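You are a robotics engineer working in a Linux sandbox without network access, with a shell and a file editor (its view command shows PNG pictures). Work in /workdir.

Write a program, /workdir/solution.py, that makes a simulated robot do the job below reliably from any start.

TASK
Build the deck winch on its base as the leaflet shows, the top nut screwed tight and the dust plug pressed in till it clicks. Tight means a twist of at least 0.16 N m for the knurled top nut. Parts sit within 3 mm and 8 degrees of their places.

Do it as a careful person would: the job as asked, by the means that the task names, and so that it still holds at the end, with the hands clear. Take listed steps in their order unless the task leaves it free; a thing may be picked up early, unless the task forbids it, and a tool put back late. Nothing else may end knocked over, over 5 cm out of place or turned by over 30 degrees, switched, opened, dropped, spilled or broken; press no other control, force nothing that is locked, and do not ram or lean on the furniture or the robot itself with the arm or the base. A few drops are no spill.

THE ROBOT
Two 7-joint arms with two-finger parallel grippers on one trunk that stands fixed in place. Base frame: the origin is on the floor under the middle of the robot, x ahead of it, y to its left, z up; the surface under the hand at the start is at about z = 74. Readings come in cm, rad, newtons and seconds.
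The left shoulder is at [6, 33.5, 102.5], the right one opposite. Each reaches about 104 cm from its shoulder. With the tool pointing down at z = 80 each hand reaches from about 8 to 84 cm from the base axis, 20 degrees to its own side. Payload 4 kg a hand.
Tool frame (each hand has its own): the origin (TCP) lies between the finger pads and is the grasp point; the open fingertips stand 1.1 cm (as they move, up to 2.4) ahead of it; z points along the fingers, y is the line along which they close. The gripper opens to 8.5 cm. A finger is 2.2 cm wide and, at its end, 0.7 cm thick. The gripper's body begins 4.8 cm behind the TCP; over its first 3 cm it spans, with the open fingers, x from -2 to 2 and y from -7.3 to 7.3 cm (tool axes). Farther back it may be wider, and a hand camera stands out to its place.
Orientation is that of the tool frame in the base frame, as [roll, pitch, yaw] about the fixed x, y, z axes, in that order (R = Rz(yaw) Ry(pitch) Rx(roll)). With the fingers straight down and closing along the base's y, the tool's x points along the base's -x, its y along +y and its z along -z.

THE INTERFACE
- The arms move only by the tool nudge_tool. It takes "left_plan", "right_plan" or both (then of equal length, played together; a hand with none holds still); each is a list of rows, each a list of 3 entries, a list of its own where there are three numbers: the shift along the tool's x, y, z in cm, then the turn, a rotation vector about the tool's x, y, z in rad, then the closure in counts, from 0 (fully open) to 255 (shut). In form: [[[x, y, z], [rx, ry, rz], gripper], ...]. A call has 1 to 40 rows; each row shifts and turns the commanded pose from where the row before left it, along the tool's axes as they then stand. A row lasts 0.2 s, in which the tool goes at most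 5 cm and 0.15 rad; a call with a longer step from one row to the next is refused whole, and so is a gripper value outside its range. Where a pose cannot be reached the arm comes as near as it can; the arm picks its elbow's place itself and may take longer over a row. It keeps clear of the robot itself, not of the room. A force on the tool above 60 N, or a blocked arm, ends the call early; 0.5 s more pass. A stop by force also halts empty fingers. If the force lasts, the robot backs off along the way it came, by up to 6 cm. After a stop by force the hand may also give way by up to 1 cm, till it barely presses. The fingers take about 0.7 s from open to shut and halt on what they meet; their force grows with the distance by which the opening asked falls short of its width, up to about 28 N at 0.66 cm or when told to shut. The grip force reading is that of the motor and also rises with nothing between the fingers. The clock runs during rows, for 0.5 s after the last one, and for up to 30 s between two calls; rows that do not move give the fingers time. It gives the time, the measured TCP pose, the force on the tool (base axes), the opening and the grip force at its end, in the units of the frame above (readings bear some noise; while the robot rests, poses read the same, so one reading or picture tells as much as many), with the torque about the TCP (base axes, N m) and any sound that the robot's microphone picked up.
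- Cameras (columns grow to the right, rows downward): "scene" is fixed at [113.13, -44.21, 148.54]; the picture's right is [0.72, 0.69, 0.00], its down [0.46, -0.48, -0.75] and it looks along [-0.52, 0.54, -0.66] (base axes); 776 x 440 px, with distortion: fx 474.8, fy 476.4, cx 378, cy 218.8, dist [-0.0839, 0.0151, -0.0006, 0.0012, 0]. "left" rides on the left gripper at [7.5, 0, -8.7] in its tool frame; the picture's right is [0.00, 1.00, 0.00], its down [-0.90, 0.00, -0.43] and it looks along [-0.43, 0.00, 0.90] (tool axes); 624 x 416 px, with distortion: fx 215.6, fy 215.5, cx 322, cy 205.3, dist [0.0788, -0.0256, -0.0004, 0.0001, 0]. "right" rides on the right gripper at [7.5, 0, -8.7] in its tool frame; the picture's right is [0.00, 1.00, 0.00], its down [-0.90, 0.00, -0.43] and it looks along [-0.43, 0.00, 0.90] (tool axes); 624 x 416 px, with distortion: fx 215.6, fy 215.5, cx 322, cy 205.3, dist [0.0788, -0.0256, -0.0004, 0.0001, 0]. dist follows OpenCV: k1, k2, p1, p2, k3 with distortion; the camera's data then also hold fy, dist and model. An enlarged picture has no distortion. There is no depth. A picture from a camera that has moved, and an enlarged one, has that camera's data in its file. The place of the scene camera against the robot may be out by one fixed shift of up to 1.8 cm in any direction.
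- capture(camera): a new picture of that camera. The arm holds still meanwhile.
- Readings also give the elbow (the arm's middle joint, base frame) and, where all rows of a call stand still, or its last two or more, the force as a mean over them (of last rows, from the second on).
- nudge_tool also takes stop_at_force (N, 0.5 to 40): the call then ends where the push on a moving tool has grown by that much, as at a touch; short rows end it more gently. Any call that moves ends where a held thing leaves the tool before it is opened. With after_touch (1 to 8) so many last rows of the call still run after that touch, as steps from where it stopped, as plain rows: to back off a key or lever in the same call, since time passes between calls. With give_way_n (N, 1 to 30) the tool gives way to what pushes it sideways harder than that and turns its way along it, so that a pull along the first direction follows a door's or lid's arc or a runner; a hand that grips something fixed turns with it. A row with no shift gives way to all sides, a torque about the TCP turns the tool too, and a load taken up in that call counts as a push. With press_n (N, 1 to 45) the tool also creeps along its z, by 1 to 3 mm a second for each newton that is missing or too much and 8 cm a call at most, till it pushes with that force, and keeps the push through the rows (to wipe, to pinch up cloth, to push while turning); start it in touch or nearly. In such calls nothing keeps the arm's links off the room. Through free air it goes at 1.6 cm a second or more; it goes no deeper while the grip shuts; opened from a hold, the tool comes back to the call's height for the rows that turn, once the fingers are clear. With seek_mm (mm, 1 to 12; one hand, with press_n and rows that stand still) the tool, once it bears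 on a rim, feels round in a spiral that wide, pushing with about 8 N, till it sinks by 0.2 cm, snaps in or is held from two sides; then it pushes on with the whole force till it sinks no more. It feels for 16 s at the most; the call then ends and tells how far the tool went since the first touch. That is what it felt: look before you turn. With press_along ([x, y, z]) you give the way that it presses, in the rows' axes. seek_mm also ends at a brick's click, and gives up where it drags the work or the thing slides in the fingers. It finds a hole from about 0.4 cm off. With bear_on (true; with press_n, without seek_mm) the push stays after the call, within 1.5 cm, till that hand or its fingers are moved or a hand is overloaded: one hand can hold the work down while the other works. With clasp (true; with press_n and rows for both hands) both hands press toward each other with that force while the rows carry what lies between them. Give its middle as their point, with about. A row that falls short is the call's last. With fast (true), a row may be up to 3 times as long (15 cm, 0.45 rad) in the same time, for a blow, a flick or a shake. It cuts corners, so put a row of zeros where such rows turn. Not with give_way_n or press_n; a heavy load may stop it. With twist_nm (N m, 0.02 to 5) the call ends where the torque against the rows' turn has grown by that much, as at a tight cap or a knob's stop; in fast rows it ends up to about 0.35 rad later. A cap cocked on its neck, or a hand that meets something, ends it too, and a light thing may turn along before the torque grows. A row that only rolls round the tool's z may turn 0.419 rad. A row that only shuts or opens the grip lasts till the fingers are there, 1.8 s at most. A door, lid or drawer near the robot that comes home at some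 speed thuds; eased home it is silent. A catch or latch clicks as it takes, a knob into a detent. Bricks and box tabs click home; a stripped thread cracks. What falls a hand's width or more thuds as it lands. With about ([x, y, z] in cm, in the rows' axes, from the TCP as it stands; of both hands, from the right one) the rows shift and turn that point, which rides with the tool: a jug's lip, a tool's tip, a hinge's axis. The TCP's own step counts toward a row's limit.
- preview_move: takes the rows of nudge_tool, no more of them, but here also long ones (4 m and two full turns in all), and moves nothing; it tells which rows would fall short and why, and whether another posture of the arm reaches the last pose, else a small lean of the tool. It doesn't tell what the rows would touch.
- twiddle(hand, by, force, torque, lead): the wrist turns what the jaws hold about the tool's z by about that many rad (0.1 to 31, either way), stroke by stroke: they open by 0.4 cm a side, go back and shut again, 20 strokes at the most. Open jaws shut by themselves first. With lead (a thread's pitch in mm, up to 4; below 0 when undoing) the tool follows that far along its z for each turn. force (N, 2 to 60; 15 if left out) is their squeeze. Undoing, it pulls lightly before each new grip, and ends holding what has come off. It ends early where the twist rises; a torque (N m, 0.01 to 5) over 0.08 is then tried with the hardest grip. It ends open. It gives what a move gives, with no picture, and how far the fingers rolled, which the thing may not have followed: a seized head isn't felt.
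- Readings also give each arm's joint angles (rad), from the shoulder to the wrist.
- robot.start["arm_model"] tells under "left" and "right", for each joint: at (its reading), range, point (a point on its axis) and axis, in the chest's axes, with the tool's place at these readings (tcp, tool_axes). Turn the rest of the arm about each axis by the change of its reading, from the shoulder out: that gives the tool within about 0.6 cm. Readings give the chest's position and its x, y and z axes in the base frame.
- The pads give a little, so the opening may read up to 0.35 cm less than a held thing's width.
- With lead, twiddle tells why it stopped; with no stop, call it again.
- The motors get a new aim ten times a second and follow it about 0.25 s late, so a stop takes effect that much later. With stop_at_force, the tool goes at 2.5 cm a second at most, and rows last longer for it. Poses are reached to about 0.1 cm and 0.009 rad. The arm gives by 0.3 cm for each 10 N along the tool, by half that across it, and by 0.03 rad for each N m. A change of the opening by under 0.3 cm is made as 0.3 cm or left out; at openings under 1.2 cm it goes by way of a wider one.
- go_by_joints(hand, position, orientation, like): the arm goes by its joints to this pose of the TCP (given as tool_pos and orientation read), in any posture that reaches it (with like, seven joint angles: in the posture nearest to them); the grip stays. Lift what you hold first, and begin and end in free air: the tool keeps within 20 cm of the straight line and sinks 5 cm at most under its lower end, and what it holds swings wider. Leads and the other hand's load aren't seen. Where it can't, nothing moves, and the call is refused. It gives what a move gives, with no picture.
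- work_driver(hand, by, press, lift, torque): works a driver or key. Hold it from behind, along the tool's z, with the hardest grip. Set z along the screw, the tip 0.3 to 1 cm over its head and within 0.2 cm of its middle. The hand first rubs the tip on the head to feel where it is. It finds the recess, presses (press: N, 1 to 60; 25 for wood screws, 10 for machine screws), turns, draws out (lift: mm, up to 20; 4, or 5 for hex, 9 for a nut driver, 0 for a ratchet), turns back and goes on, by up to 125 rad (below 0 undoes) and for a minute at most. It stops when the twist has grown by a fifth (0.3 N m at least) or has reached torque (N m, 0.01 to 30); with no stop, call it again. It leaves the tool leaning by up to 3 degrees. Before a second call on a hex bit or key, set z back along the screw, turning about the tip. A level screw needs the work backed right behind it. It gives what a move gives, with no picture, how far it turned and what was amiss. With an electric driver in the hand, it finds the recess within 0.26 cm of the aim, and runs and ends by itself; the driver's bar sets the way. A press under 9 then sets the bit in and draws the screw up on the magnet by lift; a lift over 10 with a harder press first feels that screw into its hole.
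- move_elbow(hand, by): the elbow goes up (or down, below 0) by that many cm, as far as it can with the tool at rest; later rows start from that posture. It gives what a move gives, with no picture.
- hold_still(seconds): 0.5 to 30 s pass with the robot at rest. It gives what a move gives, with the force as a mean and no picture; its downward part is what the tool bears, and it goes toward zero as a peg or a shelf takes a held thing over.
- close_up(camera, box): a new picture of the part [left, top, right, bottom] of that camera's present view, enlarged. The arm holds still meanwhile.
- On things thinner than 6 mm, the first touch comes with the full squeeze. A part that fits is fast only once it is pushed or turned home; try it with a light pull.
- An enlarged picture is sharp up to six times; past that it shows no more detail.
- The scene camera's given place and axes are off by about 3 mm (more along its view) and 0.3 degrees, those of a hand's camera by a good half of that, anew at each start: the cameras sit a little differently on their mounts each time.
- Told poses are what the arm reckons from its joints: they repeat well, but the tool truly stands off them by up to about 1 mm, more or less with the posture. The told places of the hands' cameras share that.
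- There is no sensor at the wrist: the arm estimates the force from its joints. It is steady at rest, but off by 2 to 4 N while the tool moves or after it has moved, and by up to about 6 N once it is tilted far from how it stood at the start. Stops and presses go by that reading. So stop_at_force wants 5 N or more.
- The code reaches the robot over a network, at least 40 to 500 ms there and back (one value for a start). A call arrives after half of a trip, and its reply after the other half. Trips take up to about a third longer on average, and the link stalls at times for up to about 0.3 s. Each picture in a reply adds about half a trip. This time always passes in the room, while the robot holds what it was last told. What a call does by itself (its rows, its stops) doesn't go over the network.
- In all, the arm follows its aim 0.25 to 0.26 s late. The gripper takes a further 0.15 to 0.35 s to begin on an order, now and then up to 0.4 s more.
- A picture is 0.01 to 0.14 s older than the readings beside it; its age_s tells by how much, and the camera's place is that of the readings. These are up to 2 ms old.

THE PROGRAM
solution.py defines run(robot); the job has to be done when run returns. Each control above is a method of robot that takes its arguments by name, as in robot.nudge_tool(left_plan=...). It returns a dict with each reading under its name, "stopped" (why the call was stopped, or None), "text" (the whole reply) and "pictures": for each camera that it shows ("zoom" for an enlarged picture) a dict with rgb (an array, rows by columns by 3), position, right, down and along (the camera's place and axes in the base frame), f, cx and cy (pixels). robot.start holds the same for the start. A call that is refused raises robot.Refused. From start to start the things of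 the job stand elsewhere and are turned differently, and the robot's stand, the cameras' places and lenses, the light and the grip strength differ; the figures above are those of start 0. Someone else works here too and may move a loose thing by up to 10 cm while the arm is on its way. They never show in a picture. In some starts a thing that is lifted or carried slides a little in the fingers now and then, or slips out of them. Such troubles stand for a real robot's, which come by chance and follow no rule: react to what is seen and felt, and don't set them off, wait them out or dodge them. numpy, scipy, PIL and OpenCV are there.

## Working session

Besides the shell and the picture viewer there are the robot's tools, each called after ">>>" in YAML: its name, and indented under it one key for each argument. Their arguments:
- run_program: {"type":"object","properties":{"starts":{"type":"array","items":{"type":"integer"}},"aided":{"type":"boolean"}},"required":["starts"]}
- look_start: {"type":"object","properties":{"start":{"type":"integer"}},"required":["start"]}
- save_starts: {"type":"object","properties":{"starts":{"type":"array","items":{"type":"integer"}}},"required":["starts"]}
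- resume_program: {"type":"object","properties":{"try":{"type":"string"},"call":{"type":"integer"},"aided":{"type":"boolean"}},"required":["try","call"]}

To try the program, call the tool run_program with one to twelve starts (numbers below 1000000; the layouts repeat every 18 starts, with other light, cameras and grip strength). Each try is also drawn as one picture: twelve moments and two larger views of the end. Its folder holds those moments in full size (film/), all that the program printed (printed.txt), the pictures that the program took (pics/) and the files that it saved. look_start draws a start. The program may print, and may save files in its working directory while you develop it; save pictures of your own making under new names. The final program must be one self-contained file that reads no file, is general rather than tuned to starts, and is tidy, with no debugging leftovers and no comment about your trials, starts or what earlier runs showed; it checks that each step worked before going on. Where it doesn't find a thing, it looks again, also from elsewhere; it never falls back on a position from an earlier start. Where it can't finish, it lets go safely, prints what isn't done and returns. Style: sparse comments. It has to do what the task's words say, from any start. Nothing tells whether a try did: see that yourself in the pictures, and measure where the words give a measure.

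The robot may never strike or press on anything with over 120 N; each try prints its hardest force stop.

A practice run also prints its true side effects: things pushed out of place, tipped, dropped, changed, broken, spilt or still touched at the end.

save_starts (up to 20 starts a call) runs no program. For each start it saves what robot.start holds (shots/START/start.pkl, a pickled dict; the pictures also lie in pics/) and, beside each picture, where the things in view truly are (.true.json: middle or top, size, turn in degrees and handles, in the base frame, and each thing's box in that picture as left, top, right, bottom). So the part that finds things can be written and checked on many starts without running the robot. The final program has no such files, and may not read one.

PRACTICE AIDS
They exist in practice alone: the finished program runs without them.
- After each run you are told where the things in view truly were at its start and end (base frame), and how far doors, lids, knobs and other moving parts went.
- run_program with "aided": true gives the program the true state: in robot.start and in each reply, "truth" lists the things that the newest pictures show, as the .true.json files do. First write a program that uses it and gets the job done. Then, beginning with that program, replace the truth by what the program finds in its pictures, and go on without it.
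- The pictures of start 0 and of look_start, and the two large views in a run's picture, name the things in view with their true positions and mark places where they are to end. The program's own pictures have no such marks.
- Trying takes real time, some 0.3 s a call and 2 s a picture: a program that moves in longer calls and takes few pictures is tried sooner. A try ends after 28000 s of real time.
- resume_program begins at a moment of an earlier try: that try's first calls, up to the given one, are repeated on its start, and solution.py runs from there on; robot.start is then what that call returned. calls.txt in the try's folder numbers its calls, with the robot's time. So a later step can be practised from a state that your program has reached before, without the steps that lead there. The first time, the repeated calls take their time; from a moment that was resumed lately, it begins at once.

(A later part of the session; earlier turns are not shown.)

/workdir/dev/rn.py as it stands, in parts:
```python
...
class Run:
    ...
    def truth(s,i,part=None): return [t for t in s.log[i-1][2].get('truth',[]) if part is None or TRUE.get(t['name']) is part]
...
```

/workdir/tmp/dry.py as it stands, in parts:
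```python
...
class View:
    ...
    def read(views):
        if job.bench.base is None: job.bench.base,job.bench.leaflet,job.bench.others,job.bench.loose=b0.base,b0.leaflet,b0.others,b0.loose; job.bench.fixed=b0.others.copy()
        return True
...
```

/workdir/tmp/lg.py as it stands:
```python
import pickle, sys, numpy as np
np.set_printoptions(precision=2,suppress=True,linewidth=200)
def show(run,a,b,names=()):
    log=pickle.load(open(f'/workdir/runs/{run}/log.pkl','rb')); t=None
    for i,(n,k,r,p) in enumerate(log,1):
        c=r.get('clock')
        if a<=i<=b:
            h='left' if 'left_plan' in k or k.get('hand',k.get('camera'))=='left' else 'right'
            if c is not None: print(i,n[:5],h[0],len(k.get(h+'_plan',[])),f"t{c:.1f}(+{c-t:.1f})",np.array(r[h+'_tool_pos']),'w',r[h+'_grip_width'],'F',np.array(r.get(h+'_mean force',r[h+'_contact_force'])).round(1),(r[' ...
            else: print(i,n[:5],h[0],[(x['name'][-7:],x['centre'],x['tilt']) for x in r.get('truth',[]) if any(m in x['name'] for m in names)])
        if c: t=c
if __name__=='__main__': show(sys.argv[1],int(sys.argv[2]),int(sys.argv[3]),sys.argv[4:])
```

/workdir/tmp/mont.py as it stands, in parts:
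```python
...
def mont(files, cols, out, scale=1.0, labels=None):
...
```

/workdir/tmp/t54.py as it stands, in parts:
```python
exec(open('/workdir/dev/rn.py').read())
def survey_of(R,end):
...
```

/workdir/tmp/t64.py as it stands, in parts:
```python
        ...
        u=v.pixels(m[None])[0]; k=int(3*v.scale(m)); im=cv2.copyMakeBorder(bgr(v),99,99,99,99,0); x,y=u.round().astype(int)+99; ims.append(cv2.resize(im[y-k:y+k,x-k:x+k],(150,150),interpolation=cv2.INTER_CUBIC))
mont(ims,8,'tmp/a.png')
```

>>> run_program:
  starts: [36,37,38,39,40,41,42,43,44,45,46,47]
  aided: true

```text
start 36: the program ran to its end; ended at 792 s after 303 calls; force stops 0; side effects: none; picture: runs/025_start36/film.png
truly, at the start (base frame, cm): gear pin middle [60.4, 13.0, 75.2], turned 134.0 degrees; winch gear middle [56.1, 4.2, 74.6], turned 3.0 degrees; roller bearing middle [92.2, 3.6, 74.9], turned 159.0 degrees; gear pin middle [65.9, -9.6, 75.2], turned -78.0 degrees; winch gear middle [60.9, -10.7, 74.6], turned 66.0 degrees; roller bearing middle [56.8, 20.1, 74.9], turned -126.0 degrees; thrust washer middle [66.0, -18.0, 75.0], turned 90.0 degrees; bearing spacer middle [82.9, -14.0, 74.6], turned 80.0 degrees; winch drum middle [59.7, 45.2, 77.5], turned -123.0 degrees; drive shaft middle [76.1, 14.3, 77.2], turned 97.0 degrees; knurled top nut middle [71.4, 23.0, 74.7], turned 117.0 degrees; dust plug middle [53.4, -0.5, 74.9], turned -100.0 degrees; winch leaflet middle [34.4, 7.4, 87.3], turned 83.0 degrees; glove box middle [29.0, -38.0, 77.0], turned 93.0 degrees
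truly, at the end (base frame, cm): winch gear middle [68.1, 15.1, 77.3], turned 4.0 degrees; roller bearing middle [68.1, 12.0, 82.6], turned 157.0 degrees; roller bearing middle [68.1, 12.0, 79.6], turned -126.0 degrees; thrust washer middle [68.0, 12.0, 78.5], turned 165.0 degrees; bearing spacer middle [68.1, 12.0, 81.1], turned 80.0 degrees; winch drum middle [68.1, 12.0, 80.3], turned -121.0 degrees; drive shaft middle [68.0, 12.0, 83.0], turned 97.0 degrees; knurled top nut middle [68.0, 12.0, 84.6], turned 167.0 degrees; dust plug middle [68.0, 12.0, 86.3], turned -100.0 degrees; glove box middle [29.0, -38.0, 77.0], turned 93.0 degrees; screw box middle [29.0, 64.0, 76.9], turned 84.0 degrees; screw box middle [29.0, -76.0, 76.5], turned 95.0 degrees
Trouble: the left arm has no free way.
The winch is built.

start 37: the program ran to its end; ended at 617 s after 255 calls; force stops 0; side effects: none; picture: runs/025_start37/film.png
truly, at the start (base frame, cm): gear pin middle [67.4, 7.1, 75.2], turned -122.0 degrees; winch gear middle [66.3, -15.3, 74.6], turned -136.0 degrees; roller bearing middle [71.8, 28.9, 74.9], turned -172.0 degrees; gear pin middle [49.4, -5.2, 75.2], turned -32.0 degrees; winch gear middle [72.5, 5.5, 74.6], turned -144.0 degrees; roller bearing middle [68.0, -5.7, 74.9], turned -160.0 degrees; thrust washer middle [59.0, 23.0, 75.0], turned -90.0 degrees; bearing spacer middle [45.4, -15.6, 74.6], turned 53.0 degrees; winch drum middle [57.9, -34.4, 77.5], turned 55.0 degrees; drive shaft middle [57.8, -20.2, 77.2], turned -118.0 degrees; knurled top nut middle [62.5, 10.2, 74.7], turned 99.0 degrees; dust plug middle [44.5, -5.8, 74.9], turned -7.0 degrees; winch leaflet middle [89.8, -19.1, 87.3], turned -84.0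 degrees
truly, at the end (base frame, cm): gear pin middle [57.0, -4.0, 77.0], turned -107.0 degrees; winch gear middle [57.0, -3.9, 77.3], turned 14.0 degrees; roller bearing middle [57.0, -7.0, 79.6], turned -172.0 degrees; gear pin middle [57.0, -10.1, 77.0], turned 74.0 degrees; winch gear middle [57.0, -10.1, 77.3], turned -129.0 degrees; roller bearing middle [57.0, -7.1, 82.6], turned -161.0 degrees; thrust washer middle [57.0, -7.0, 78.5], turned -166.0 degrees; bearing spacer middle [57.0, -7.0, 81.1], turned 53.0 degrees; winch drum middle [57.0, -7.1, 80.3], turned 55.0 degrees; drive shaft middle [57.0, -7.0, 83.0], turned -118.0 degrees; knurled top nut middle [57.0, -7.0, 84.6], turned 100.0 degrees; dust plug middle [57.0, -7.0, 86.3], turned -7.0 degrees
The winch is built.

start 38: the program ran to its end; ended at 583 s after 259 calls; force stops 0; side effects: none; picture: runs/025_start38/film.png
truly, at the start (base frame, cm): gear pin middle [65.7, 4.5, 75.2], turned 113.0 degrees; winch gear middle [51.1, 18.4, 74.6], turned 5.0 degrees; roller bearing middle [51.7, -6.2, 74.9], turned 152.0 degrees; gear pin middle [69.7, 1.7, 75.2], turned -19.0 degrees; winch gear middle [61.3, -4.8, 74.6], turned -159.0 degrees; roller bearing middle [54.5, 6.6, 74.9], turned -34.0 degrees; thrust washer middle [65.9, -18.0, 75.0], turned 86.0 degrees; bearing spacer middle [66.4, -11.8, 74.6], turned -27.0 degrees; winch drum middle [59.9, 45.7, 77.5], turned -65.0 degrees; drive shaft middle [76.4, 9.6, 77.2], turned -165.0 degrees; knurled top nut middle [65.9, 22.0, 74.7], turned -178.0 degrees; dust plug middle [82.2, -5.6, 74.9], turned 77.0 degrees; winch leaflet middle [37.5, 19.2, 87.3], turned 92.0 degrees; glove box middle [29.0,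 -38.0, 77.0], turned 93.0 degrees
truly, at the end (base frame, cm): gear pin middle [68.0, 8.9, 77.1], turned 112.0 degrees; roller bearing middle [68.1, 12.0, 82.6], turned 150.0 degrees; gear pin middle [68.0, 15.1, 77.0], turned -140.0 degrees; winch gear middle [68.1, 8.9, 77.3], turned -160.0 degrees; roller bearing middle [68.1, 12.0, 79.6], turned -34.0 degrees; thrust washer middle [68.0, 12.0, 78.5], turned 162.0 degrees; bearing spacer middle [68.1, 12.0, 81.1], turned -28.0 degrees; winch drum middle [68.2, 12.0, 80.3], turned -65.0 degrees; drive shaft middle [68.0, 12.0, 83.0], turned -165.0 degrees; knurled top nut middle [68.0, 12.0, 84.6], turned 167.0 degrees; dust plug middle [68.0, 12.0, 86.3], turned 76.0 degrees; glove box middle [29.0, -38.0, 77.0], turned 93.0 degrees; screw box middle [29.0, 64.0, 76.9], turned 84.0 degrees; winch leaflet middle [37.5, 19.2, 87.3], turned 92.0 degrees; screw box middle [29.0, -76.0, 76.5], turned 95.0 degrees
The winch is built.

start 39: the program ran to its end; ended at 612 s after 275 calls; force stops 0; side effects: none; picture: runs/025_start39/film.png
truly, at the start (base frame, cm): gear pin middle [51.8, -15.3, 75.2], turned 14.0 degrees; winch gear middle [68.8, 7.8, 74.6], turned -125.0 degrees; roller bearing middle [65.5, 29.9, 74.9], turned 155.0 degrees; gear pin middle [49.1, 6.8, 75.2], turned -148.0 degrees; winch gear middle [76.1, 15.9, 74.6], turned -163.0 degrees; roller bearing middle [42.6, 7.4, 74.9], turned 135.0 degrees; thrust washer middle [64.0, 18.0, 75.0], turned -90.0 degrees; bearing spacer middle [71.0, -0.8, 74.6], turned 2.0 degrees; winch drum middle [64.9, -41.9, 77.5], turned 173.0 degrees; drive shaft middle [69.9, -7.7, 77.2], turned -49.0 degrees; knurled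 top nut middle [51.7, -9.2, 74.7], turned -114.0 degrees; dust plug middle [74.2, 26.2, 74.9], turned -78.0 degrees
truly, at the end (base frame, cm): gear pin middle [62.0, -9.0, 77.0], turned 14.0 degrees; winch gear middle [62.0, -8.9, 77.3], turned -126.0 degrees; roller bearing middle [62.0, -12.0, 82.6], turned 155.0 degrees; gear pin middle [62.0, -15.1, 77.0], turned -149.0 degrees; winch gear middle [62.0, -15.1, 77.3], turned -134.0 degrees; thrust washer middle [62.0, -12.0, 78.5], turned -165.0 degrees; bearing spacer middle [62.1, -12.1, 81.1], turned 1.0 degrees; winch drum middle [62.0, -12.0, 80.3], turned 173.0 degrees; drive shaft middle [62.0, -12.0, 83.0], turned -49.0 degrees; knurled top nut middle [62.0, -12.0, 84.6], turned -115.0 degrees; dust plug middle [62.0, -12.0, 86.3], turned -87.0 degrees
The winch is built.

start 40: the program ran to its end; ended at 605 s after 267 calls; force stops 0; side effects: none; picture: runs/025_start40/film.png
truly, at the start (base frame, cm): gear pin middle [54.3, -6.0, 75.2], turned 109.0 degrees; winch gear middle [78.6, 10.0, 74.6], turned -14.0 degrees; roller bearing middle [62.1, 26.9, 74.9], turned 69.0 degrees; gear pin middle [74.2, -8.9, 75.2], turned -10.0 degrees; winch gear middle [72.3, 17.9, 74.6], turned 5.0 degrees; roller bearing middle [45.0, 26.1, 74.9], turned -118.0 degrees; thrust washer middle [63.3, 17.9, 75.0], turned -91.0 degrees; bearing spacer middle [58.5, 0.4, 74.6], turned -63.0 degrees; winch drum middle [59.5, -36.2, 77.5], turned 87.0 degrees; drive shaft middle [56.3, -20.7, 77.2], turned -155.0 degrees; knurled top nut middle [49.7, -11.1, 74.7], turned 100.0 degrees; dust plug middle [78.0, 24.1, 74.9], turned 175.0 degrees
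truly, at the end (base frame, cm): gear pin middle [62.0, -15.1, 77.1], turned 109.0 degrees; winch gear middle [62.0, -15.1, 77.3], turned 31.0 degrees; roller bearing middle [62.0, -12.0, 79.6], turned 68.0 degrees; gear pin middle [62.0, -9.0, 77.0], turned -85.0 degrees; winch gear middle [62.0, -9.0, 77.3], turned 5.0 degrees; roller bearing middle [61.9, -12.1, 82.6], turned -59.0 degrees; thrust washer middle [62.0, -12.0, 78.5], turned -166.0 degrees; bearing spacer middle [62.0, -12.0, 81.1], turned -63.0 degrees; winch drum middle [62.0, -12.0, 80.3], turned 87.0 degrees; drive shaft middle [62.0, -12.0, 83.0], turned -155.0 degrees; knurled top nut middle [62.0, -12.0, 84.6], turned 101.0 degrees; dust plug middle [62.0, -12.0, 86.3], turned 175.0 degrees
The winch is built.

start 41: the program ran to its end; ended at 579 s after 258 calls; force stops 0; side effects: none; picture: runs/025_start41/film.png
truly, at the start (base frame, cm): gear pin middle [52.5, 17.1, 75.2], turned -134.0 degrees; winch gear middle [72.6, 25.6, 74.6], turned 64.0 degrees; roller bearing middle [67.2, -4.5, 74.9], turned -132.0 degrees; gear pin middle [56.4, 17.7, 75.2], turned 28.0 degrees; winch gear middle [58.9, -19.9, 74.6], turned -84.0 degrees; roller bearing middle [86.6, -4.2, 74.9], turned -94.0 degrees; thrust washer middle [66.4, -13.0, 75.0], turned 87.0 degrees; bearing spacer middle [57.6, 9.8, 74.6], turned 137.0 degrees; winch drum middle [63.3, 47.3, 77.5], turned -161.0 degrees; drive shaft middle [55.8, 1.1, 77.2], turned 81.0 degrees; knurled top nut middle [80.3, 7.9, 74.7], turned 66.0 degrees; dust plug middle [49.6, -11.6, 74.9], turned 56.0 degrees; winch leaflet middle [36.8, 20.2, 87.3], turned 91.0 degrees; glove box middle [29.0, -33.0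, 77.0], turned 93.0 degrees
truly, at the end (base frame, cm): winch gear middle [68.1, 20.1, 77.3], turned 64.0 degrees; roller bearing middle [68.0, 17.0, 79.6], turned -131.0 degrees; winch gear middle [68.0, 13.9, 77.3], turned 81.0 degrees; roller bearing middle [68.0, 17.0, 82.6], turned -94.0 degrees; thrust washer middle [68.0, 17.0, 78.5], turned 12.0 degrees; bearing spacer middle [68.0, 17.0, 81.1], turned 138.0 degrees; winch drum middle [68.1, 17.0, 80.3], turned -161.0 degrees; drive shaft middle [68.1, 17.0, 83.0], turned 82.0 degrees; knurled top nut middle [68.0, 17.0, 84.6], turned 51.0 degrees; dust plug middle [68.1, 17.0, 86.3], turned 56.0 degrees; glove box middle [29.0, -33.0, 77.0], turned 93.0 degrees; winch leaflet middle [36.8, 20.2, 87.3], turned 91.0 degrees; screw box middle [29.0, 69.0, 76.9], turned 84.0 degrees; screw box middle [29.0, -71.0, 76.5], turned 95.0 degrees
The winch is built.

start 42: the program ran to its end; ended at 759 s after 317 calls; force stops 0; side effects: none; picture: runs/025_start42/film.png
truly, at the start (base frame, cm): gear pin middle [75.1, 6.0, 75.2], turned 47.0 degrees; winch gear middle [63.9, 30.6, 74.6], turned -83.0 degrees; roller bearing middle [43.4, 11.2, 74.9], turned -136.0 degrees; gear pin middle [72.2, 14.4, 75.2], turned -10.0 degrees; winch gear middle [45.6, -2.4, 74.6], turned -34.0 degrees; roller bearing middle [46.9, 19.2, 74.9], turned -33.0 degrees; thrust washer middle [64.0, 18.0, 75.0], turned -90.0 degrees; bearing spacer middle [66.2, 11.8, 74.6], turned 158.0 degrees; winch drum middle [62.1, -47.4, 77.5], turned -4.0 degrees; drive shaft middle [47.7, -13.1, 77.2], turned -144.0 degrees; knurled top nut middle [54.2, -30.4, 74.7], turned 102.0 degrees; dust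 plug middle [70.6, -8.6, 74.9], turned -133.0 degrees
truly, at the end (base frame, cm): roller bearing middle [62.0, -12.0, 79.6], turned -135.0 degrees; gear pin middle [62.0, -8.9, 77.1], turned -10.0 degrees; winch gear middle [62.1, -8.9, 77.3], turned -40.0 degrees; thrust washer middle [62.0, -12.0, 78.5], turned -165.0 degrees; bearing spacer middle [62.0, -12.0, 81.1], turned 158.0 degrees; winch drum middle [62.1, -12.0, 80.3], turned -3.0 degrees; drive shaft middle [62.0, -12.0, 83.0], turned -145.0 degrees; knurled top nut middle [62.0, -12.0, 84.6], turned 104.0 degrees; dust plug middle [62.0, -12.0, 86.3], turned -133.0 degrees
Trouble: the roller bearing left the fingers.
The winch is built.

start 43: the program ran to its end; ended at 656 s after 293 calls; force stops 0; side effects: none; picture: runs/025_start43/film.png
truly, at the start (base frame, cm): gear pin middle [51.0, -11.9, 75.2], turned -36.0 degrees; winch gear middle [61.7, -0.4, 74.6], turned 11.0 degrees; roller bearing middle [44.1, 21.0, 74.9], turned 117.0 degrees; gear pin middle [67.5, -3.2, 75.2], turned 109.0 degrees; winch gear middle [76.2, -4.2, 74.6], turned 157.0 degrees; roller bearing middle [79.2, 19.1, 74.9], turned -158.0 degrees; thrust washer middle [63.9, 18.0, 75.0], turned -88.0 degrees; bearing spacer middle [46.0, -1.8, 74.6], turned 78.0 degrees; winch drum middle [56.5, -35.0, 77.5], turned -68.0 degrees; drive shaft middle [65.1, -20.5, 77.2], turned 25.0 degrees; knurled top nut middle [78.7, -20.3, 74.7], turned -138.0 degrees; dust plug middle [48.6, 13.1, 74.9], turned -58.0 degrees
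truly, at the end (base frame, cm): winch drum middle [62.1, -12.1, 80.3], turned -68.0 degrees; drive shaft middle [62.0, -12.0, 83.0], turned 25.0 degrees; knurled top nut middle [62.0, -12.0, 84.6], turned -154.0 degrees; dust plug middle [62.0, -12.0, 86.3], turned -31.0 degrees
Trouble: the jaws did not get the dust plug.
The winch is built.

start 44: the program ran to its end; ended at 1157 s after 541 calls; force stops 0; side effects: none; picture: runs/025_start44/film.png
truly, at the start (base frame, cm): gear pin middle [68.1, 4.9, 75.2], turned 123.0 degrees; winch gear middle [81.2, 10.4, 74.6], turned 93.0 degrees; roller bearing middle [45.6, 15.9, 74.9], turned -131.0 degrees; gear pin middle [54.5, -11.7, 75.2], turned -163.0 degrees; winch gear middle [57.8, -3.2, 74.6], turned -26.0 degrees; roller bearing middle [48.8, 2.3, 74.9], turned 48.0 degrees; thrust washer middle [64.0, 18.0, 75.0], turned -90.0 degrees; bearing spacer middle [73.6, 5.9, 74.6], turned -32.0 degrees; winch drum middle [57.1, -26.5, 77.5], turned 52.0 degrees; drive shaft middle [69.7, -14.9, 77.2], turned 105.0 degrees; knurled top nut middle [47.1, -7.4, 74.7], turned 108.0 degrees; dust plug middle [64.3, 8.3, 74.9], turned 110.0 degrees
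truly, at the end (base frame, cm): gear pin middle [62.0, -8.9, 77.1], turned 123.0 degrees; winch gear middle [62.0, -15.2, 77.3], turned 103.0 degrees; winch gear middle [62.1, -8.9, 77.3], turned -22.0 degrees; roller bearing middle [62.0, -12.0, 79.6], turned 57.0 degrees; thrust washer middle [62.0, -11.9, 78.5], turned 27.0 degrees; bearing spacer middle [62.0, -12.0, 81.1], turned -33.0 degrees; winch drum middle [62.1, -12.0, 80.3], turned 52.0 degrees; drive shaft middle [62.0, -12.0, 83.0], turned 97.0 degrees; knurled top nut middle [62.0, -12.0, 84.6], turned 105.0 degrees; dust plug middle [62.0, -12.0, 86.3], turned 110.0 degrees
Trouble: the gear left the fingers.
Trouble: the jaws did not get the gear.
Trouble: the jaws did not get the gear.
Trouble: the gear left the fingers.
Trouble: the jaws did not get the thrust washer.
Trouble: the thrust washer does not go in.
The winch is built.

start 45: the program ran to its end; ended at 833 s after 333 calls; force stops 0; side effects: none; picture: runs/025_start45/film.png
truly, at the start (base frame, cm): gear pin middle [62.9, 5.8, 75.2], turned 114.0 degrees; winch gear middle [62.9, 36.1, 74.6], turned -79.0 degrees; roller bearing middle [45.4, 25.8, 74.9], turned 144.0 degrees; gear pin middle [66.0, -13.1, 75.2], turned -29.0 degrees; winch gear middle [41.6, 9.2, 74.6], turned 143.0 degrees; roller bearing middle [72.9, 0.6, 74.9], turned 48.0 degrees; thrust washer middle [64.0, 28.0, 75.0], turned -90.0 degrees; bearing spacer middle [76.7, -10.0, 74.6], turned -38.0 degrees; winch drum middle [62.9, -27.2, 77.5], turned 176.0 degrees; drive shaft middle [63.8, -17.4, 77.2], turned -123.0 degrees; knurled top nut middle [50.1, -6.1, 74.7], turned -43.0 degrees; dust plug middle [66.1, 19.0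, 74.9], turned -15.0 degrees
truly, at the end (base frame, cm): winch gear middle [62.1, 1.1, 77.3], turned -78.0 degrees; roller bearing middle [62.0, -2.0, 79.6], turned 145.0 degrees; gear pin middle [62.0, 1.1, 77.0], turned -29.0 degrees; roller bearing middle [62.0, -2.0, 82.6], turned 47.0 degrees; thrust washer middle [62.0, -2.0, 78.5], turned -165.0 degrees; bearing spacer middle [62.1, -2.0, 81.1], turned -37.0 degrees; winch drum middle [62.1, -2.1, 80.3], turned 172.0 degrees; drive shaft middle [62.0, -2.0, 83.0], turned -127.0 degrees; knurled top nut middle [62.0, -2.0, 84.6], turned -76.0 degrees; dust plug middle [62.0, -2.0, 86.3], turned -13.0 degrees
Trouble: the jaws did not get the roller bearing.
Trouble: the drum left the fingers.
The winch is built.

start 46: the program ran to its end; ended at 751 s after 348 calls; force stops 0; side effects: none; picture: runs/025_start46/film.png
truly, at the start (base frame, cm): gear pin middle [57.7, -29.2, 75.2], turned 125.0 degrees; winch gear middle [86.7, -29.7, 74.6], turned 135.0 degrees; roller bearing middle [80.0, -8.2, 74.9], turned 18.0 degrees; gear pin middle [60.0, 5.6, 75.2], turned -33.0 degrees; winch gear middle [74.0, -36.3, 74.6], turned 115.0 degrees; roller bearing middle [57.3, -14.1, 74.9], turned -63.0 degrees; thrust washer middle [66.0, -28.0, 75.0], turned 90.0 degrees; bearing spacer middle [45.6, -31.1, 74.6], turned -116.0 degrees; winch drum middle [62.7, 35.6, 77.5], turned -107.0 degrees; drive shaft middle [53.6, 6.9, 77.2], turned 23.0 degrees; knurled top nut middle [47.9, 24.9, 74.7], turned -16.0 degrees; dust plug middle [65.2, -21.7, 74.9], turned 135.0 degrees; winch leaflet middle [34.8, -1.6, 87.3], turned 84.0 degrees; glove box middle [29.0, -48.0, 77.0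], turned 93.0 degrees
truly, at the end (base frame, cm): winch gear middle [68.0, -1.2, 77.3], turned -152.0 degrees; roller bearing middle [68.0, 2.0, 82.6], turned 14.0 degrees; gear pin middle [68.0, 5.1, 77.0], turned -124.0 degrees; winch gear middle [68.0, 5.2, 77.3], turned 129.0 degrees; roller bearing middle [68.1, 2.0, 79.6], turned -63.0 degrees; thrust washer middle [68.1, 2.0, 78.5], turned 90.0 degrees; bearing spacer middle [68.1, 2.0, 81.1], turned -160.0 degrees; winch drum middle [68.1, 2.0, 80.3], turned -107.0 degrees; drive shaft middle [68.1, 2.0, 83.0], turned 23.0 degrees; knurled top nut middle [68.0, 2.0, 84.6], turned 15.0 degrees; dust plug middle [68.1, 2.0, 86.3], turned 135.0 degrees; glove box middle [29.0, -48.0, 77.0], turned 93.0 degrees; screw box middle [29.0, 54.0, 76.9], turned 84.0 degrees; pu glue bottle middle [39.0, 83.0, 82.0], turned 100.0 degrees
Trouble: the jaws did not get the gear.
The winch is built.

start 47: the program ran to its end; ended at 703 s after 286 calls; force stops 0; side effects: none; picture: runs/025_start47/film.png
truly, at the start (base frame, cm): gear pin middle [33.4, 1.9, 75.2], turned 60.0 degrees; winch gear middle [71.8, 17.2, 74.6], turned -16.0 degrees; roller bearing middle [62.8, 10.3, 74.9], turned -97.0 degrees; gear pin middle [48.2, 12.4, 75.2], turned -71.0 degrees; winch gear middle [56.8, -16.8, 74.6], turned 148.0 degrees; roller bearing middle [74.4, -23.3, 74.9], turned 149.0 degrees; thrust washer middle [59.0, 23.0, 75.0], turned -90.0 degrees; bearing spacer middle [71.9, -3.9, 74.6], turned 142.0 degrees; winch drum middle [63.5, -38.2, 77.5], turned -111.0 degrees; drive shaft middle [63.1, -21.9, 77.2], turned 40.0 degrees; knurled top nut middle [56.3, -25.8, 74.7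], turned 134.0 degrees; dust plug middle [53.9, 1.5, 74.9], turned -32.0 degrees
truly, at the end (base frame, cm): gear pin middle [57.0, -3.9, 77.0], turned 61.0 degrees; winch gear middle [57.0, -10.0, 77.3], turned -15.0 degrees; roller bearing middle [57.0, -7.0, 79.6], turned -97.0 degrees; roller bearing middle [57.0, -7.0, 82.6], turned 142.0 degrees; thrust washer middle [57.0, -7.0, 78.5], turned -165.0 degrees; bearing spacer middle [57.0, -7.0, 81.1], turned 142.0 degrees; winch drum middle [57.0, -7.0, 80.3], turned -111.0 degrees; drive shaft middle [57.0, -7.0, 83.0], turned 41.0 degrees; knurled top nut middle [57.0, -7.0, 84.6], turned 134.0 degrees; dust plug middle [57.0, -7.0, 86.3], turned -33.0 degrees
Trouble: the gear left the fingers.
The winch is built.
```

```bash
cd /workdir && cp -r dev bak/dev_r025; for s in 36 42 43; do echo == $s; grep -n -B7 -A6 "TROUBLE" runs/025_start$s/notes.txt | grep -v survey | cut -d- -f2- | cut -c1-210; done
```

```text
== 36
[90]  shut 2.75 [-0.01  0.    0.07 -0.    0.  ] [1.1, -0.5, 0.7]
[91] BACK OFF left [ 60.76 -10.22  78.38   4.97  -0.21] [68.08  5.27 82.14  1.57 -0.21]
[93]   * move_elbow None {'left hand out of reach, approached as far as the arm can': 'row 1'}
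[93] elbow left 14.47 [ 0.75  1.    0.32  1.06 -0.48  0.99 -2.18]
[93] BACK OFF left [59.69 -9.35 80.92  4.97 -0.21] [68.08  5.27 82.14  1.57 -0.21]
[94] BACK OFF left [58.57 -8.4  83.32  4.97 -0.21] [68.08  5.27 82.14  1.57 -0.21]
[95] BACK OFF left [57.34 -7.58 85.82  4.97 -0.21] [68.08  5.27 82.14  1.57 -0.21]
39:[96] TROUBLE the left arm has no free way None
[99]  hold [ 0.03  0.   -0.01] 0.00 0.34 0.34
[101]  set down [ 0.01  0.02 -0.02] [0.8, 0.5, 0.7]
[132] take gear left [52.11  9.68 74.68] cost 2.11 grip [-0.35  0.    2.64] 0.00 pick [90.  0.] put [68.07  8.53 79.42] [90.  0.] direct
[134]  look [0.11 0.03 0.  ] 0.33 0.40
[136]  down [ 0.02 -0.04  0.06  0.    0.  ] False [1.5, 1.4, 0.2] deeper 0
== 42
[181]  sink [-0.01  0.05 -0.1 ] False [-1.6, 1.1, 5.6] 3.48
[184]  check [ 0.09  0.01 -0.1 ] 0.62 0.39
[184] take roller bearing left [46.88 19.01 74.93] cost 1.60 grip [0.14 0.   2.69] 12.00 pick [105.  12.] put [ 61.86 -11.93  84.42] [135.  12.] direct
[187]  look [0.08 0.12 0.  ] 0.32 0.55
[189]  down [-0.06 -0.09  0.07 -0.01 -0.  ] False [-3.7, 0.7, 2.0] deeper 0
[190]  shut 3.51 [-0.06 -0.09  0.09  0.   -0.  ] [-2.3, 2.9, 2.7]
[193]   * nudge_tool stopped in row 9 (left hand): the held thing left the tool; the commanded pose is now the measured one {}
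74:[194] TROUBLE the roller bearing left the fingers [54.88  2.57 79.08]
[223] take roller bearing right [51.65  8.54 74.93] cost 2.01 grip [0.35 0.   2.67] 0.00 pick [-180.    0.] put [ 61.61 -12.03  84.4 ] [-180.    0.] direct
[225]  look [0.17 0.16 0.  ] 0.57 0.46
[227]  down [-0.   -0.01  0.05 -0.   -0.  ] False [-0.3, 1.3, 0.7] deeper 0
[228]  shut 3.51 [-0.   -0.01  0.06 -0.   -0.  ] [-0.1, 1.5, 0.8]
[233]  hold [ 0.04 -0.    0.02] 0.71 0.47 0.47
== 43
[234]   * twiddle the twist at the wrist rose to the torque asked for {}
[234]  twiddle 0.61 the twist at the wrist rose to the torque asked for [ 61.94 -12.08  86.49  -2.97   0.01] None
[236]  check [0.11 0.02 0.06] 0.43 0.34
[236] take dust plug right [48.58 12.94 74.93] cost 1.88 grip [0.   0.   3.11] 0.00 pick [-165.    0.] put [ 62.02 -12.07  88.59] [-165.    0.] direct
[239]  look [0.09 0.09 0.  ] 0.77 0.68
[242]  down [ 0.03  0.04  0.08 -0.    0.  ] False [0.5, 0.1, 2.5] deeper 0
[243]  shut 0.00 [ 0.   -0.01  0.07 -0.    0.  ] [0.6, 0.2, 1.9]
105:[244] TROUBLE the jaws did not get the dust plug None
[273] take dust plug left [45.99 19.42 74.93] cost 2.74 grip [0.66 0.   3.04] 24.00 pick [75. 24.] put [ 61.85 -11.43  88.53] [105.  24.] direct
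[275]  look [0.02 0.07 0.  ] 0.95 0.83
[277]  down [ 0.05  0.01  0.02 -0.    0.  ] False [0.8, -0.6, -0.1] deeper 0
[278]  shut 2.49 [ 0.06  0.01  0.03 -0.    0.  ] [0.9, -0.6, 0.1]
[283]  hold [-0.01 -0.   -0.03] 0.04 0.68 0.68
```

```bash
cd /workdir && sed -n 28,33p runs/025_start36/notes.txt | cut -c1-210; echo == 44; grep -v survey runs/025_start44/notes.txt | sed -n '16,125p' | cut -c1-200
```

```text
[84]  check [0.03 0.02 0.01] 0.32 -0.08
[84] take gear left [ 60.83 -10.77  74.68] cost 4.32 grip [-0.5   0.    2.79] -12.00 pick [285. -12.] put [68.07  8.38 79.57] [ 90. -12.] direct
[87]  look [0.08 0.07 0.  ] 0.15 0.34
[89]  down [-0.01  0.    0.07 -0.    0.  ] False [1.4, -0.8, 0.8] deeper 0
[90]  shut 2.75 [-0.01  0.    0.07 -0.    0.  ] [1.1, -0.5, 0.7]
[91] BACK OFF left [ 60.76 -10.22  78.38   4.97  -0.21] [68.08  5.27 82.14  1.57 -0.21]
== 44
[58]  down [-0.02  0.04  0.05 -0.   -0.  ] False [0.7, 0.1, 2.8] deeper 0
[59]  shut 0.80 [-0.01  0.04  0.06 -0.   -0.  ] [0.7, 0.1, 2.8]
[66]  hold [0.02 0.02 0.01] -0.21 0.48 0.48
[66]  base [ 0.03 -0.09 -0.02] 0.59
[68]  sink [ 0.03 -0.02 -0.01] False [-1.4, -0.7, 7.5] 0.80
[71]  check [ 0.09 -0.17  0.06] 0.70 0.30
[71] take gear right [57.64 -3.13 74.54] cost 2.78 grip [-0.7   0.    2.64] 0.00 pick [-90.   0.] put [61.94 -8.1  79.28] [-90.   0.] direct
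[74]  look [0.07 0.04 0.  ] 0.13 0.43
[76]  down [-0.03 -0.03 -0.03  0.    0.  ] False [-0.5, -0.2, 1.5] deeper 0
[77]  shut 2.82 [-0.04 -0.03 -0.02  0.    0.  ] [-0.7, -0.3, 1.5]
[79]   * nudge_tool stopped in row 3 (right hand): the held thing left the tool; the commanded pose is now the measured one {}
[80] TROUBLE the gear left the fingers [57.68 -2.39 79.03]
[109] take gear right [57.33 -3.22 74.54] cost 2.73 grip [-0.7   0.    2.64] 0.00 pick [-90.   0.] put [61.94 -8.1  79.28] [-90.   0.] direct
[111]  look [0.06 0.01 0.  ] 0.09 0.42
[113]  down [ 0.02 -0.01  0.06 -0.    0.  ] False [-0.3, 0.5, 3.3] deeper 0
[114]  shut 2.75 [ 0.03 -0.01  0.08 -0.    0.  ] [-0.4, 0.2, 3.5]
[120]  hold [-0.03  0.01 -0.02] 0.05 0.40 0.40
[120]  base [-0.01 -0.04 -0.04] 0.61
[122]  sink [0.07 0.01 0.02] False [-0.3, -1.8, 5.2] 2.75
[125]  check [ 0.09 -0.04 -0.03] 0.31 -0.08
[125] take gear right [81.17 10.35 74.54] cost 7.70 grip [-0.84  0.    2.79] -36.00 pick [-315.  -36.] put [ 61.94 -15.84  79.43] [-270.  -36.] direct
[128]  look [-0.15 -0.04  0.  ] 1.22 0.36
[130]  down [-0.02  0.03 -0.03 -0.    0.  ] False [-0.3, -3.5, 3.9] deeper 0
[131]  shut 0.00 [-0.02  0.03 -0.03 -0.    0.  ] [-0.3, -3.5, 4.0]
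[132] TROUBLE the jaws did not get the gear None
[161] take gear right [83.49 18.47 74.54] cost 15.36 grip [1.54 0.   2.66] 48.00 pick [-150.   48.] put [ 62.34 -16.49  79.3 ] [-75.  48.] direct
[163]  look [-0.1  -0.02  0.  ] 0.58 0.45
[165]  down [-0.01  0.02  0.   -0.   -0.  ] False [1.5, -0.5, 3.1] deeper 0
[166]  shut 0.00 [-0.01 -0.   -0.01 -0.   -0.01] [1.8, 0.2, 3.7]
[167] TROUBLE the jaws did not get the gear None
[196] take gear right [84.72 19.29 74.54] cost 12.10 grip [-1.31  0.    2.92] -48.00 pick [-315.  -48.] put [ 62.28 -16.26  79.56] [-255.  -48.] direct
[198]  look [-0.2  -0.11  0.  ] 1.21 0.31
[206]   * move_elbow None {'left hand out of reach, approached as far as the arm can': 'row 1'}
[206] elbow left 7.81 [-0.09  0.92 -0.15  1.48 -1.32  0.28  1.78]
[208] identify gear at [85. 19. 75.] -> 0.26 [84.72 19.29 74.54] 0 true [((84.7, 19.3, 74.6), 0), ((62.1, -8.9, 77.3), 0)]
[208] take gear right [84.72 19.29 74.54] cost 16.81 grip [1.54 0.   2.66] 48.00 pick [-150.   48.] put [ 62.34 -16.49  79.3 ] [-75.  48.] direct
[212]  look [-0.08 -0.04  0.  ] 0.62 0.43
[214]  down [0.   0.06 0.03 0.   0.  ] False [1.5, -0.2, 5.1] deeper 0
[215]  shut 2.69 [-0.01  0.08  0.05 -0.01  0.  ] [1.1, 0.6, 4.2]
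[218]   * nudge_tool stopped in row 7 (right hand): the held thing left the tool; the commanded pose is now the measured one {}
[219] TROUBLE the gear left the fingers [71.82 10.16 78.85]
[248] take gear right [77.32 14.15 74.54] cost 7.57 grip [-0.84  0.    2.79] -36.00 pick [-300.  -36.] put [ 61.94 -15.84  79.43] [-270.  -36.] direct
[250]  look [-0.16 -0.03  0.  ] 1.09 0.40
[252]  down [-0.01 -0.04  0.05 -0.   -0.  ] False [-0.9, -1.0, 5.3] deeper 0
[253]  shut 2.72 [ 0.   -0.04  0.07 -0.   -0.  ] [-0.8, -1.1, 5.4]
[259]  hold [ 0.   -0.01 -0.05] 0.51 0.33 0.33
[259]  base [-0.   -0.08  0.01] 0.47
[261]  sink [ 0.07  0.02 -0.09] False [-2.0, 1.1, 5.7] 2.72
[264]  check [ 0.01 -0.16 -0.01] 0.26 0.15
[264] take thrust washer left [64.   17.97 74.94] cost 5.62 grip [ 0.46 -0.    1.86] 12.00 pick [180.  12.] put [ 61.82 -11.46  80.1 ] [105.  12.] direct
[269]  look [-0.    0.03  0.  ] 1.82 0.64
[271]  down [ 0.02  0.06  0.03 -0.   -0.  ] False [0.5, 0.3, 2.9] deeper 0.00
[272]  shut 4.42 [ 0.07  0.02 -0.03 -0.   -0.  ] [1.0, -0.3, 2.7]
[274] TROUBLE the jaws did not get the thrust washer None
[303] take thrust washer left [63.91 18.02 74.94] cost 8.48 grip [-0.46 -0.    1.86] -12.00 pick [180. -12.] put [ 61.94 -11.44  80.1 ] [270. -12.] direct
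[305]  look [ 0.01 -0.05  0.  ] 0.93 0.60
[307]  down [ 0.01  0.08  0.02 -0.    0.  ] False [-1.4, 0.0, 1.5] deeper 0.00
[308]  shut 4.42 [ 0.02  0.07  0.05 -0.    0.  ] [-1.5, 0.1, 1.5]
[312]  hold [-0.02 -0.    0.21] -1.19 0.52 0.52
[312]  base [ 0.06 -0.12  0.03] 0.68
[314]  sink [0.05 0.01 6.39] True [-0.5, 0.5, 0.1] 4.29
[317]  hold [-0.18 -0.06  0.05] 0.61 0.36 0.36
[317]  base [ 0.06 -0.1   0.04] 0.67
[321]  sink [0.01 0.09 6.32] True [-0.4, 0.4, 2.5] 4.29
[324]  hold [-0.16 -0.06  0.02] 0.60 0.26 0.26
[324]  base [ 0.06 -0.11  0.03] 0.63
[326]  sink [ 0.14 -0.02  6.49] True [0.4, 0.2, 1.7] 4.29
[329]  hold [0.21 0.01 0.01] 8.70 0.24 0.24
[329]  base [ 0.06 -0.11  0.05] 0.72
[332]  sink [-0.15 -0.03  6.45] True [0.5, -0.1, 1.5] 4.22
[335]  hold [-0.35 -0.03  0.1 ] 0.39 0.24 0.24
[335]  base [0. 0. 0.] 0.00
[337]  sink [-0.04  0.21  6.32] True [0.2, 0.7, 1.1] 4.22
[340]  hold [-0.2   0.03  0.04] -0.14 0.21 0.21
[340]  base [ 0.08 -0.1   0.05] 0.60
[342]  sink [ 0.11 -0.19  6.42] True [0.2, 1.0, 1.7] 4.22
[345]  hold [-0.02 -0.    0.01] -0.24 0.20 0.20
[345]  base [ 0.05 -0.11  0.05] 0.66
[347]  sink [-0.02 -0.1   6.43] True [0.7, 0.3, 3.4] 4.22
[350]  hold [-0.07  0.02  0.02] -0.36 0.19 0.19
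[350]  base [ 0.05 -0.13  0.03] 0.63
[352]  sink [0.09 0.11 6.41] True [0.5, 1.4, 2.0] 4.22
[353] TROUBLE the thrust washer does not go in None
[391] identify thrust washer at [ 62. -12.  77.] -> 0.27 [ 62.13 -12.65  84.24] 47 true [((62.2, -12.7, 84.4), 47)]
[391] take thrust washer right [ 62.13 -12.65  84.24] cost 1.29 grip [ 0.46 -0.    1.86] 12.00 pick [-254.73  -34.83] put [ 61.82 -11.46  80.1 ] [-255.   12.] direct
[394]  look [0.02 0.07 0.  ] 2.61 0.57
[396]  down [ 0.02 -0.06 -0.01 -0.   -0.  ] False [-2.1, -2.1, 2.2] deeper 0.00
[397]  shut 4.42 [ 0.02 -0.06  0.   -0.   -0.  ] [-2.0, -1.8, 2.0]
[402]  hold [0.07 0.   0.19] -1.16 0.54 0.54
[402]  base [-0.03 -0.09 -0.05] 0.45
[404]  sink [0.04 0.04 0.06] False [-1.8, -1.7, 7.2] 4.29
[407]  check [-0.01 -0.02 -0.02] 0.61 0.69
[407] take roller bearing right [48.69  2.36 74.84] cost 0.24 grip [0.   0.   2.67] 0.00 pick [-225.    0.] put [ 61.94 -11.9   81.3 ] [-225.    0.] direct
[410]  look [ 0.04 -0.1   0.  ] 0.97 0.53
[412]  down [-0.02 -0.01  0.08  0.   -0.  ] False [-1.1, -1.2, 1.6] deeper 0
[413]  shut 3.58 [-0.02 -0.01  0.08  0.   -0.  ] [-1.1, -1.3, 1.8]
[418]  hold [-0.05  0.    0.03] 0.78 0.48 0.48
[418]  base [ 0.07 -0.13  0.06] 0.49
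[422]  sink [-0.04  0.01 -0.09] False [-1.5, -1.8, 6.4] 3.52
[425]  check [ 0.02 -0.09 -0.04] 0.46 0.36
[425] take bearing spacer left [73.55  5.85 74.54] cost 2.72 grip [-0.2   0.    2.67] 12.00 pick [150.  12.] put [ 62.11 -12.    83.11] [150.  12.] direct
[430]  look [0.05 0.07 0.  ] 0.27 0.78
[433]  down [ 0.04  0.03 -0.01 -0.    0.  ] False [-1.0, 0.5, 1.3] deeper 0
[434]  shut 3.49 [ 0.04  0.03  0.   -0.    0.  ] [-0.9, 0.4, 1.4]
[439]  hold [0.01 0.   0.  ] 0.20 0.70 0.70
[439]  base [ 0.11 -0.15  0.12] 0.45
[442]  sink [-0.06  0.03  0.05] False [-3.8, 3.1, 6.2] 3.49
[445]  check [ 0.03 -0.11  0.02] 0.70 0.41
[445] take roller bearing right [45.51 15.88 74.84] cost 1.36 grip [0.   0.   2.67] 0.00 pick [-60.   0.] put [ 61.94 -11.9   84.3 ] [-60.   0.] direct
[450]  look [-0.07  0.09  0.  ] 0.44 0.49
```

```bash
cd /workdir && cat > tmp/sh.py <<'E'
"""python3 tmp/sh.py run call [call ...] [cols=n] : montage of the pictures at/before these calls, with truth printed"""
exec(open('/workdir/dev/rn.py').read())
R=Run(sys.argv[1]); ims=[]; cols=3; part=None; size=(520,347)
for a in sys.argv[2:]:
    if '=' in a: exec(a); continue
    i=max(k for k in R.file if k<=int(a)); im=cv2.resize(cv2.imread(R.file[i]),size,interpolation=cv2.INTER_AREA); cv2.putText(im,str(i),(5,20),0,0.7,(0,255,255),2); ims.append(im)
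    if part: print(i,[(t['centre'],t.get('tilt')) for t in R.truth(i,part)])
mont(ims,cols,'tmp/a.png')
E
python3 tmp/sh.py 025_start44 part=WASHER 269 305 312 317 324 329 335 350 402; sed -n '/^\[35[3-9]\]/p;/^\[36/p' runs/025_start44/notes.txt | cut -c1-200; python3 tmp/lg.py 025_start44 270 275 | cut -c1-260;  python3 tmp/lg.py 025_start44 353 358 | cut -c1-260
```

```text
269 [([64.0, 18.0, 75.0], 0)]
305 [([63.9, 18.0, 75.0], 0)]
312 [([61.9, -11.8, 86.1], 1)]
317 [([61.9, -12.0, 85.7], 5)]
324 [([62.0, -12.2, 85.8], 11)]
329 [([62.1, -12.5, 85.7], 11)]
335 [([62.0, -12.1, 85.8], 11)]
350 [([62.0, -12.7, 85.8], 15)]
402 [([62.0, -11.9, 86.1], 1)]
[353] TROUBLE the thrust washer does not go in None
270 nudge l 5 t552.4(+2.0) [63.51 18.   78.31] w 5.41 F [0.5 0.9 1.3]   
271 nudge l 7 t554.4(+2.0) [63.55 18.06 76.63] w 5.41 F [0.6 0.2 2.8]   
272 nudge l 1 t556.2(+1.8) [63.6  18.02 76.57] w 4.42 F [1.  0.  2.7]   
273 nudge l 4 t557.7(+1.5) [63.51 18.   76.51] w 4.42 F [-1.  -0.3  2. ] stopped in row 4 (left hand): the force on  
274 nudge l 1 t558.9(+1.2) [63.58 18.08 76.59] w 5.44 F [-0.4 -0.4  0. ]   
275 nudge l 4 t560.4(+1.5) [63.58 17.97 84.16] w 5.44 F [-0.5  0.9  0.6]   
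353 nudge l 3 t695.4(+1.2) [ 62.19 -12.12  86.96] w 4.22 F [ 0.1  1.  -1.1]   
354 nudge l 30 t697.1(+1.7) [ 62.2  -12.14  85.97] w 4.22 F [0.4 1.1 2.8] stopped in row 4 (left hand): the force on  
355 nudge l 1 t698.3(+1.2) [ 62.2  -12.13  85.96] w 5.44 F [0.5 1.  2.1]   
356 nudge l 8 t700.6(+2.3) [ 62.17 -12.11  87.99] w 5.44 F [-0.3 -0.1 -0.8]   
357 nudge l 3 t701.9(+1.3) [ 62.15 -12.1   88.32] w 5.44 F [-0.1 -0.4 -1.3]   
358 nudge l 33 t709.1(+7.2) [ 41.91  46.92 106.05] w 5.44 F [-0.7 -0.9  0.3]   
```

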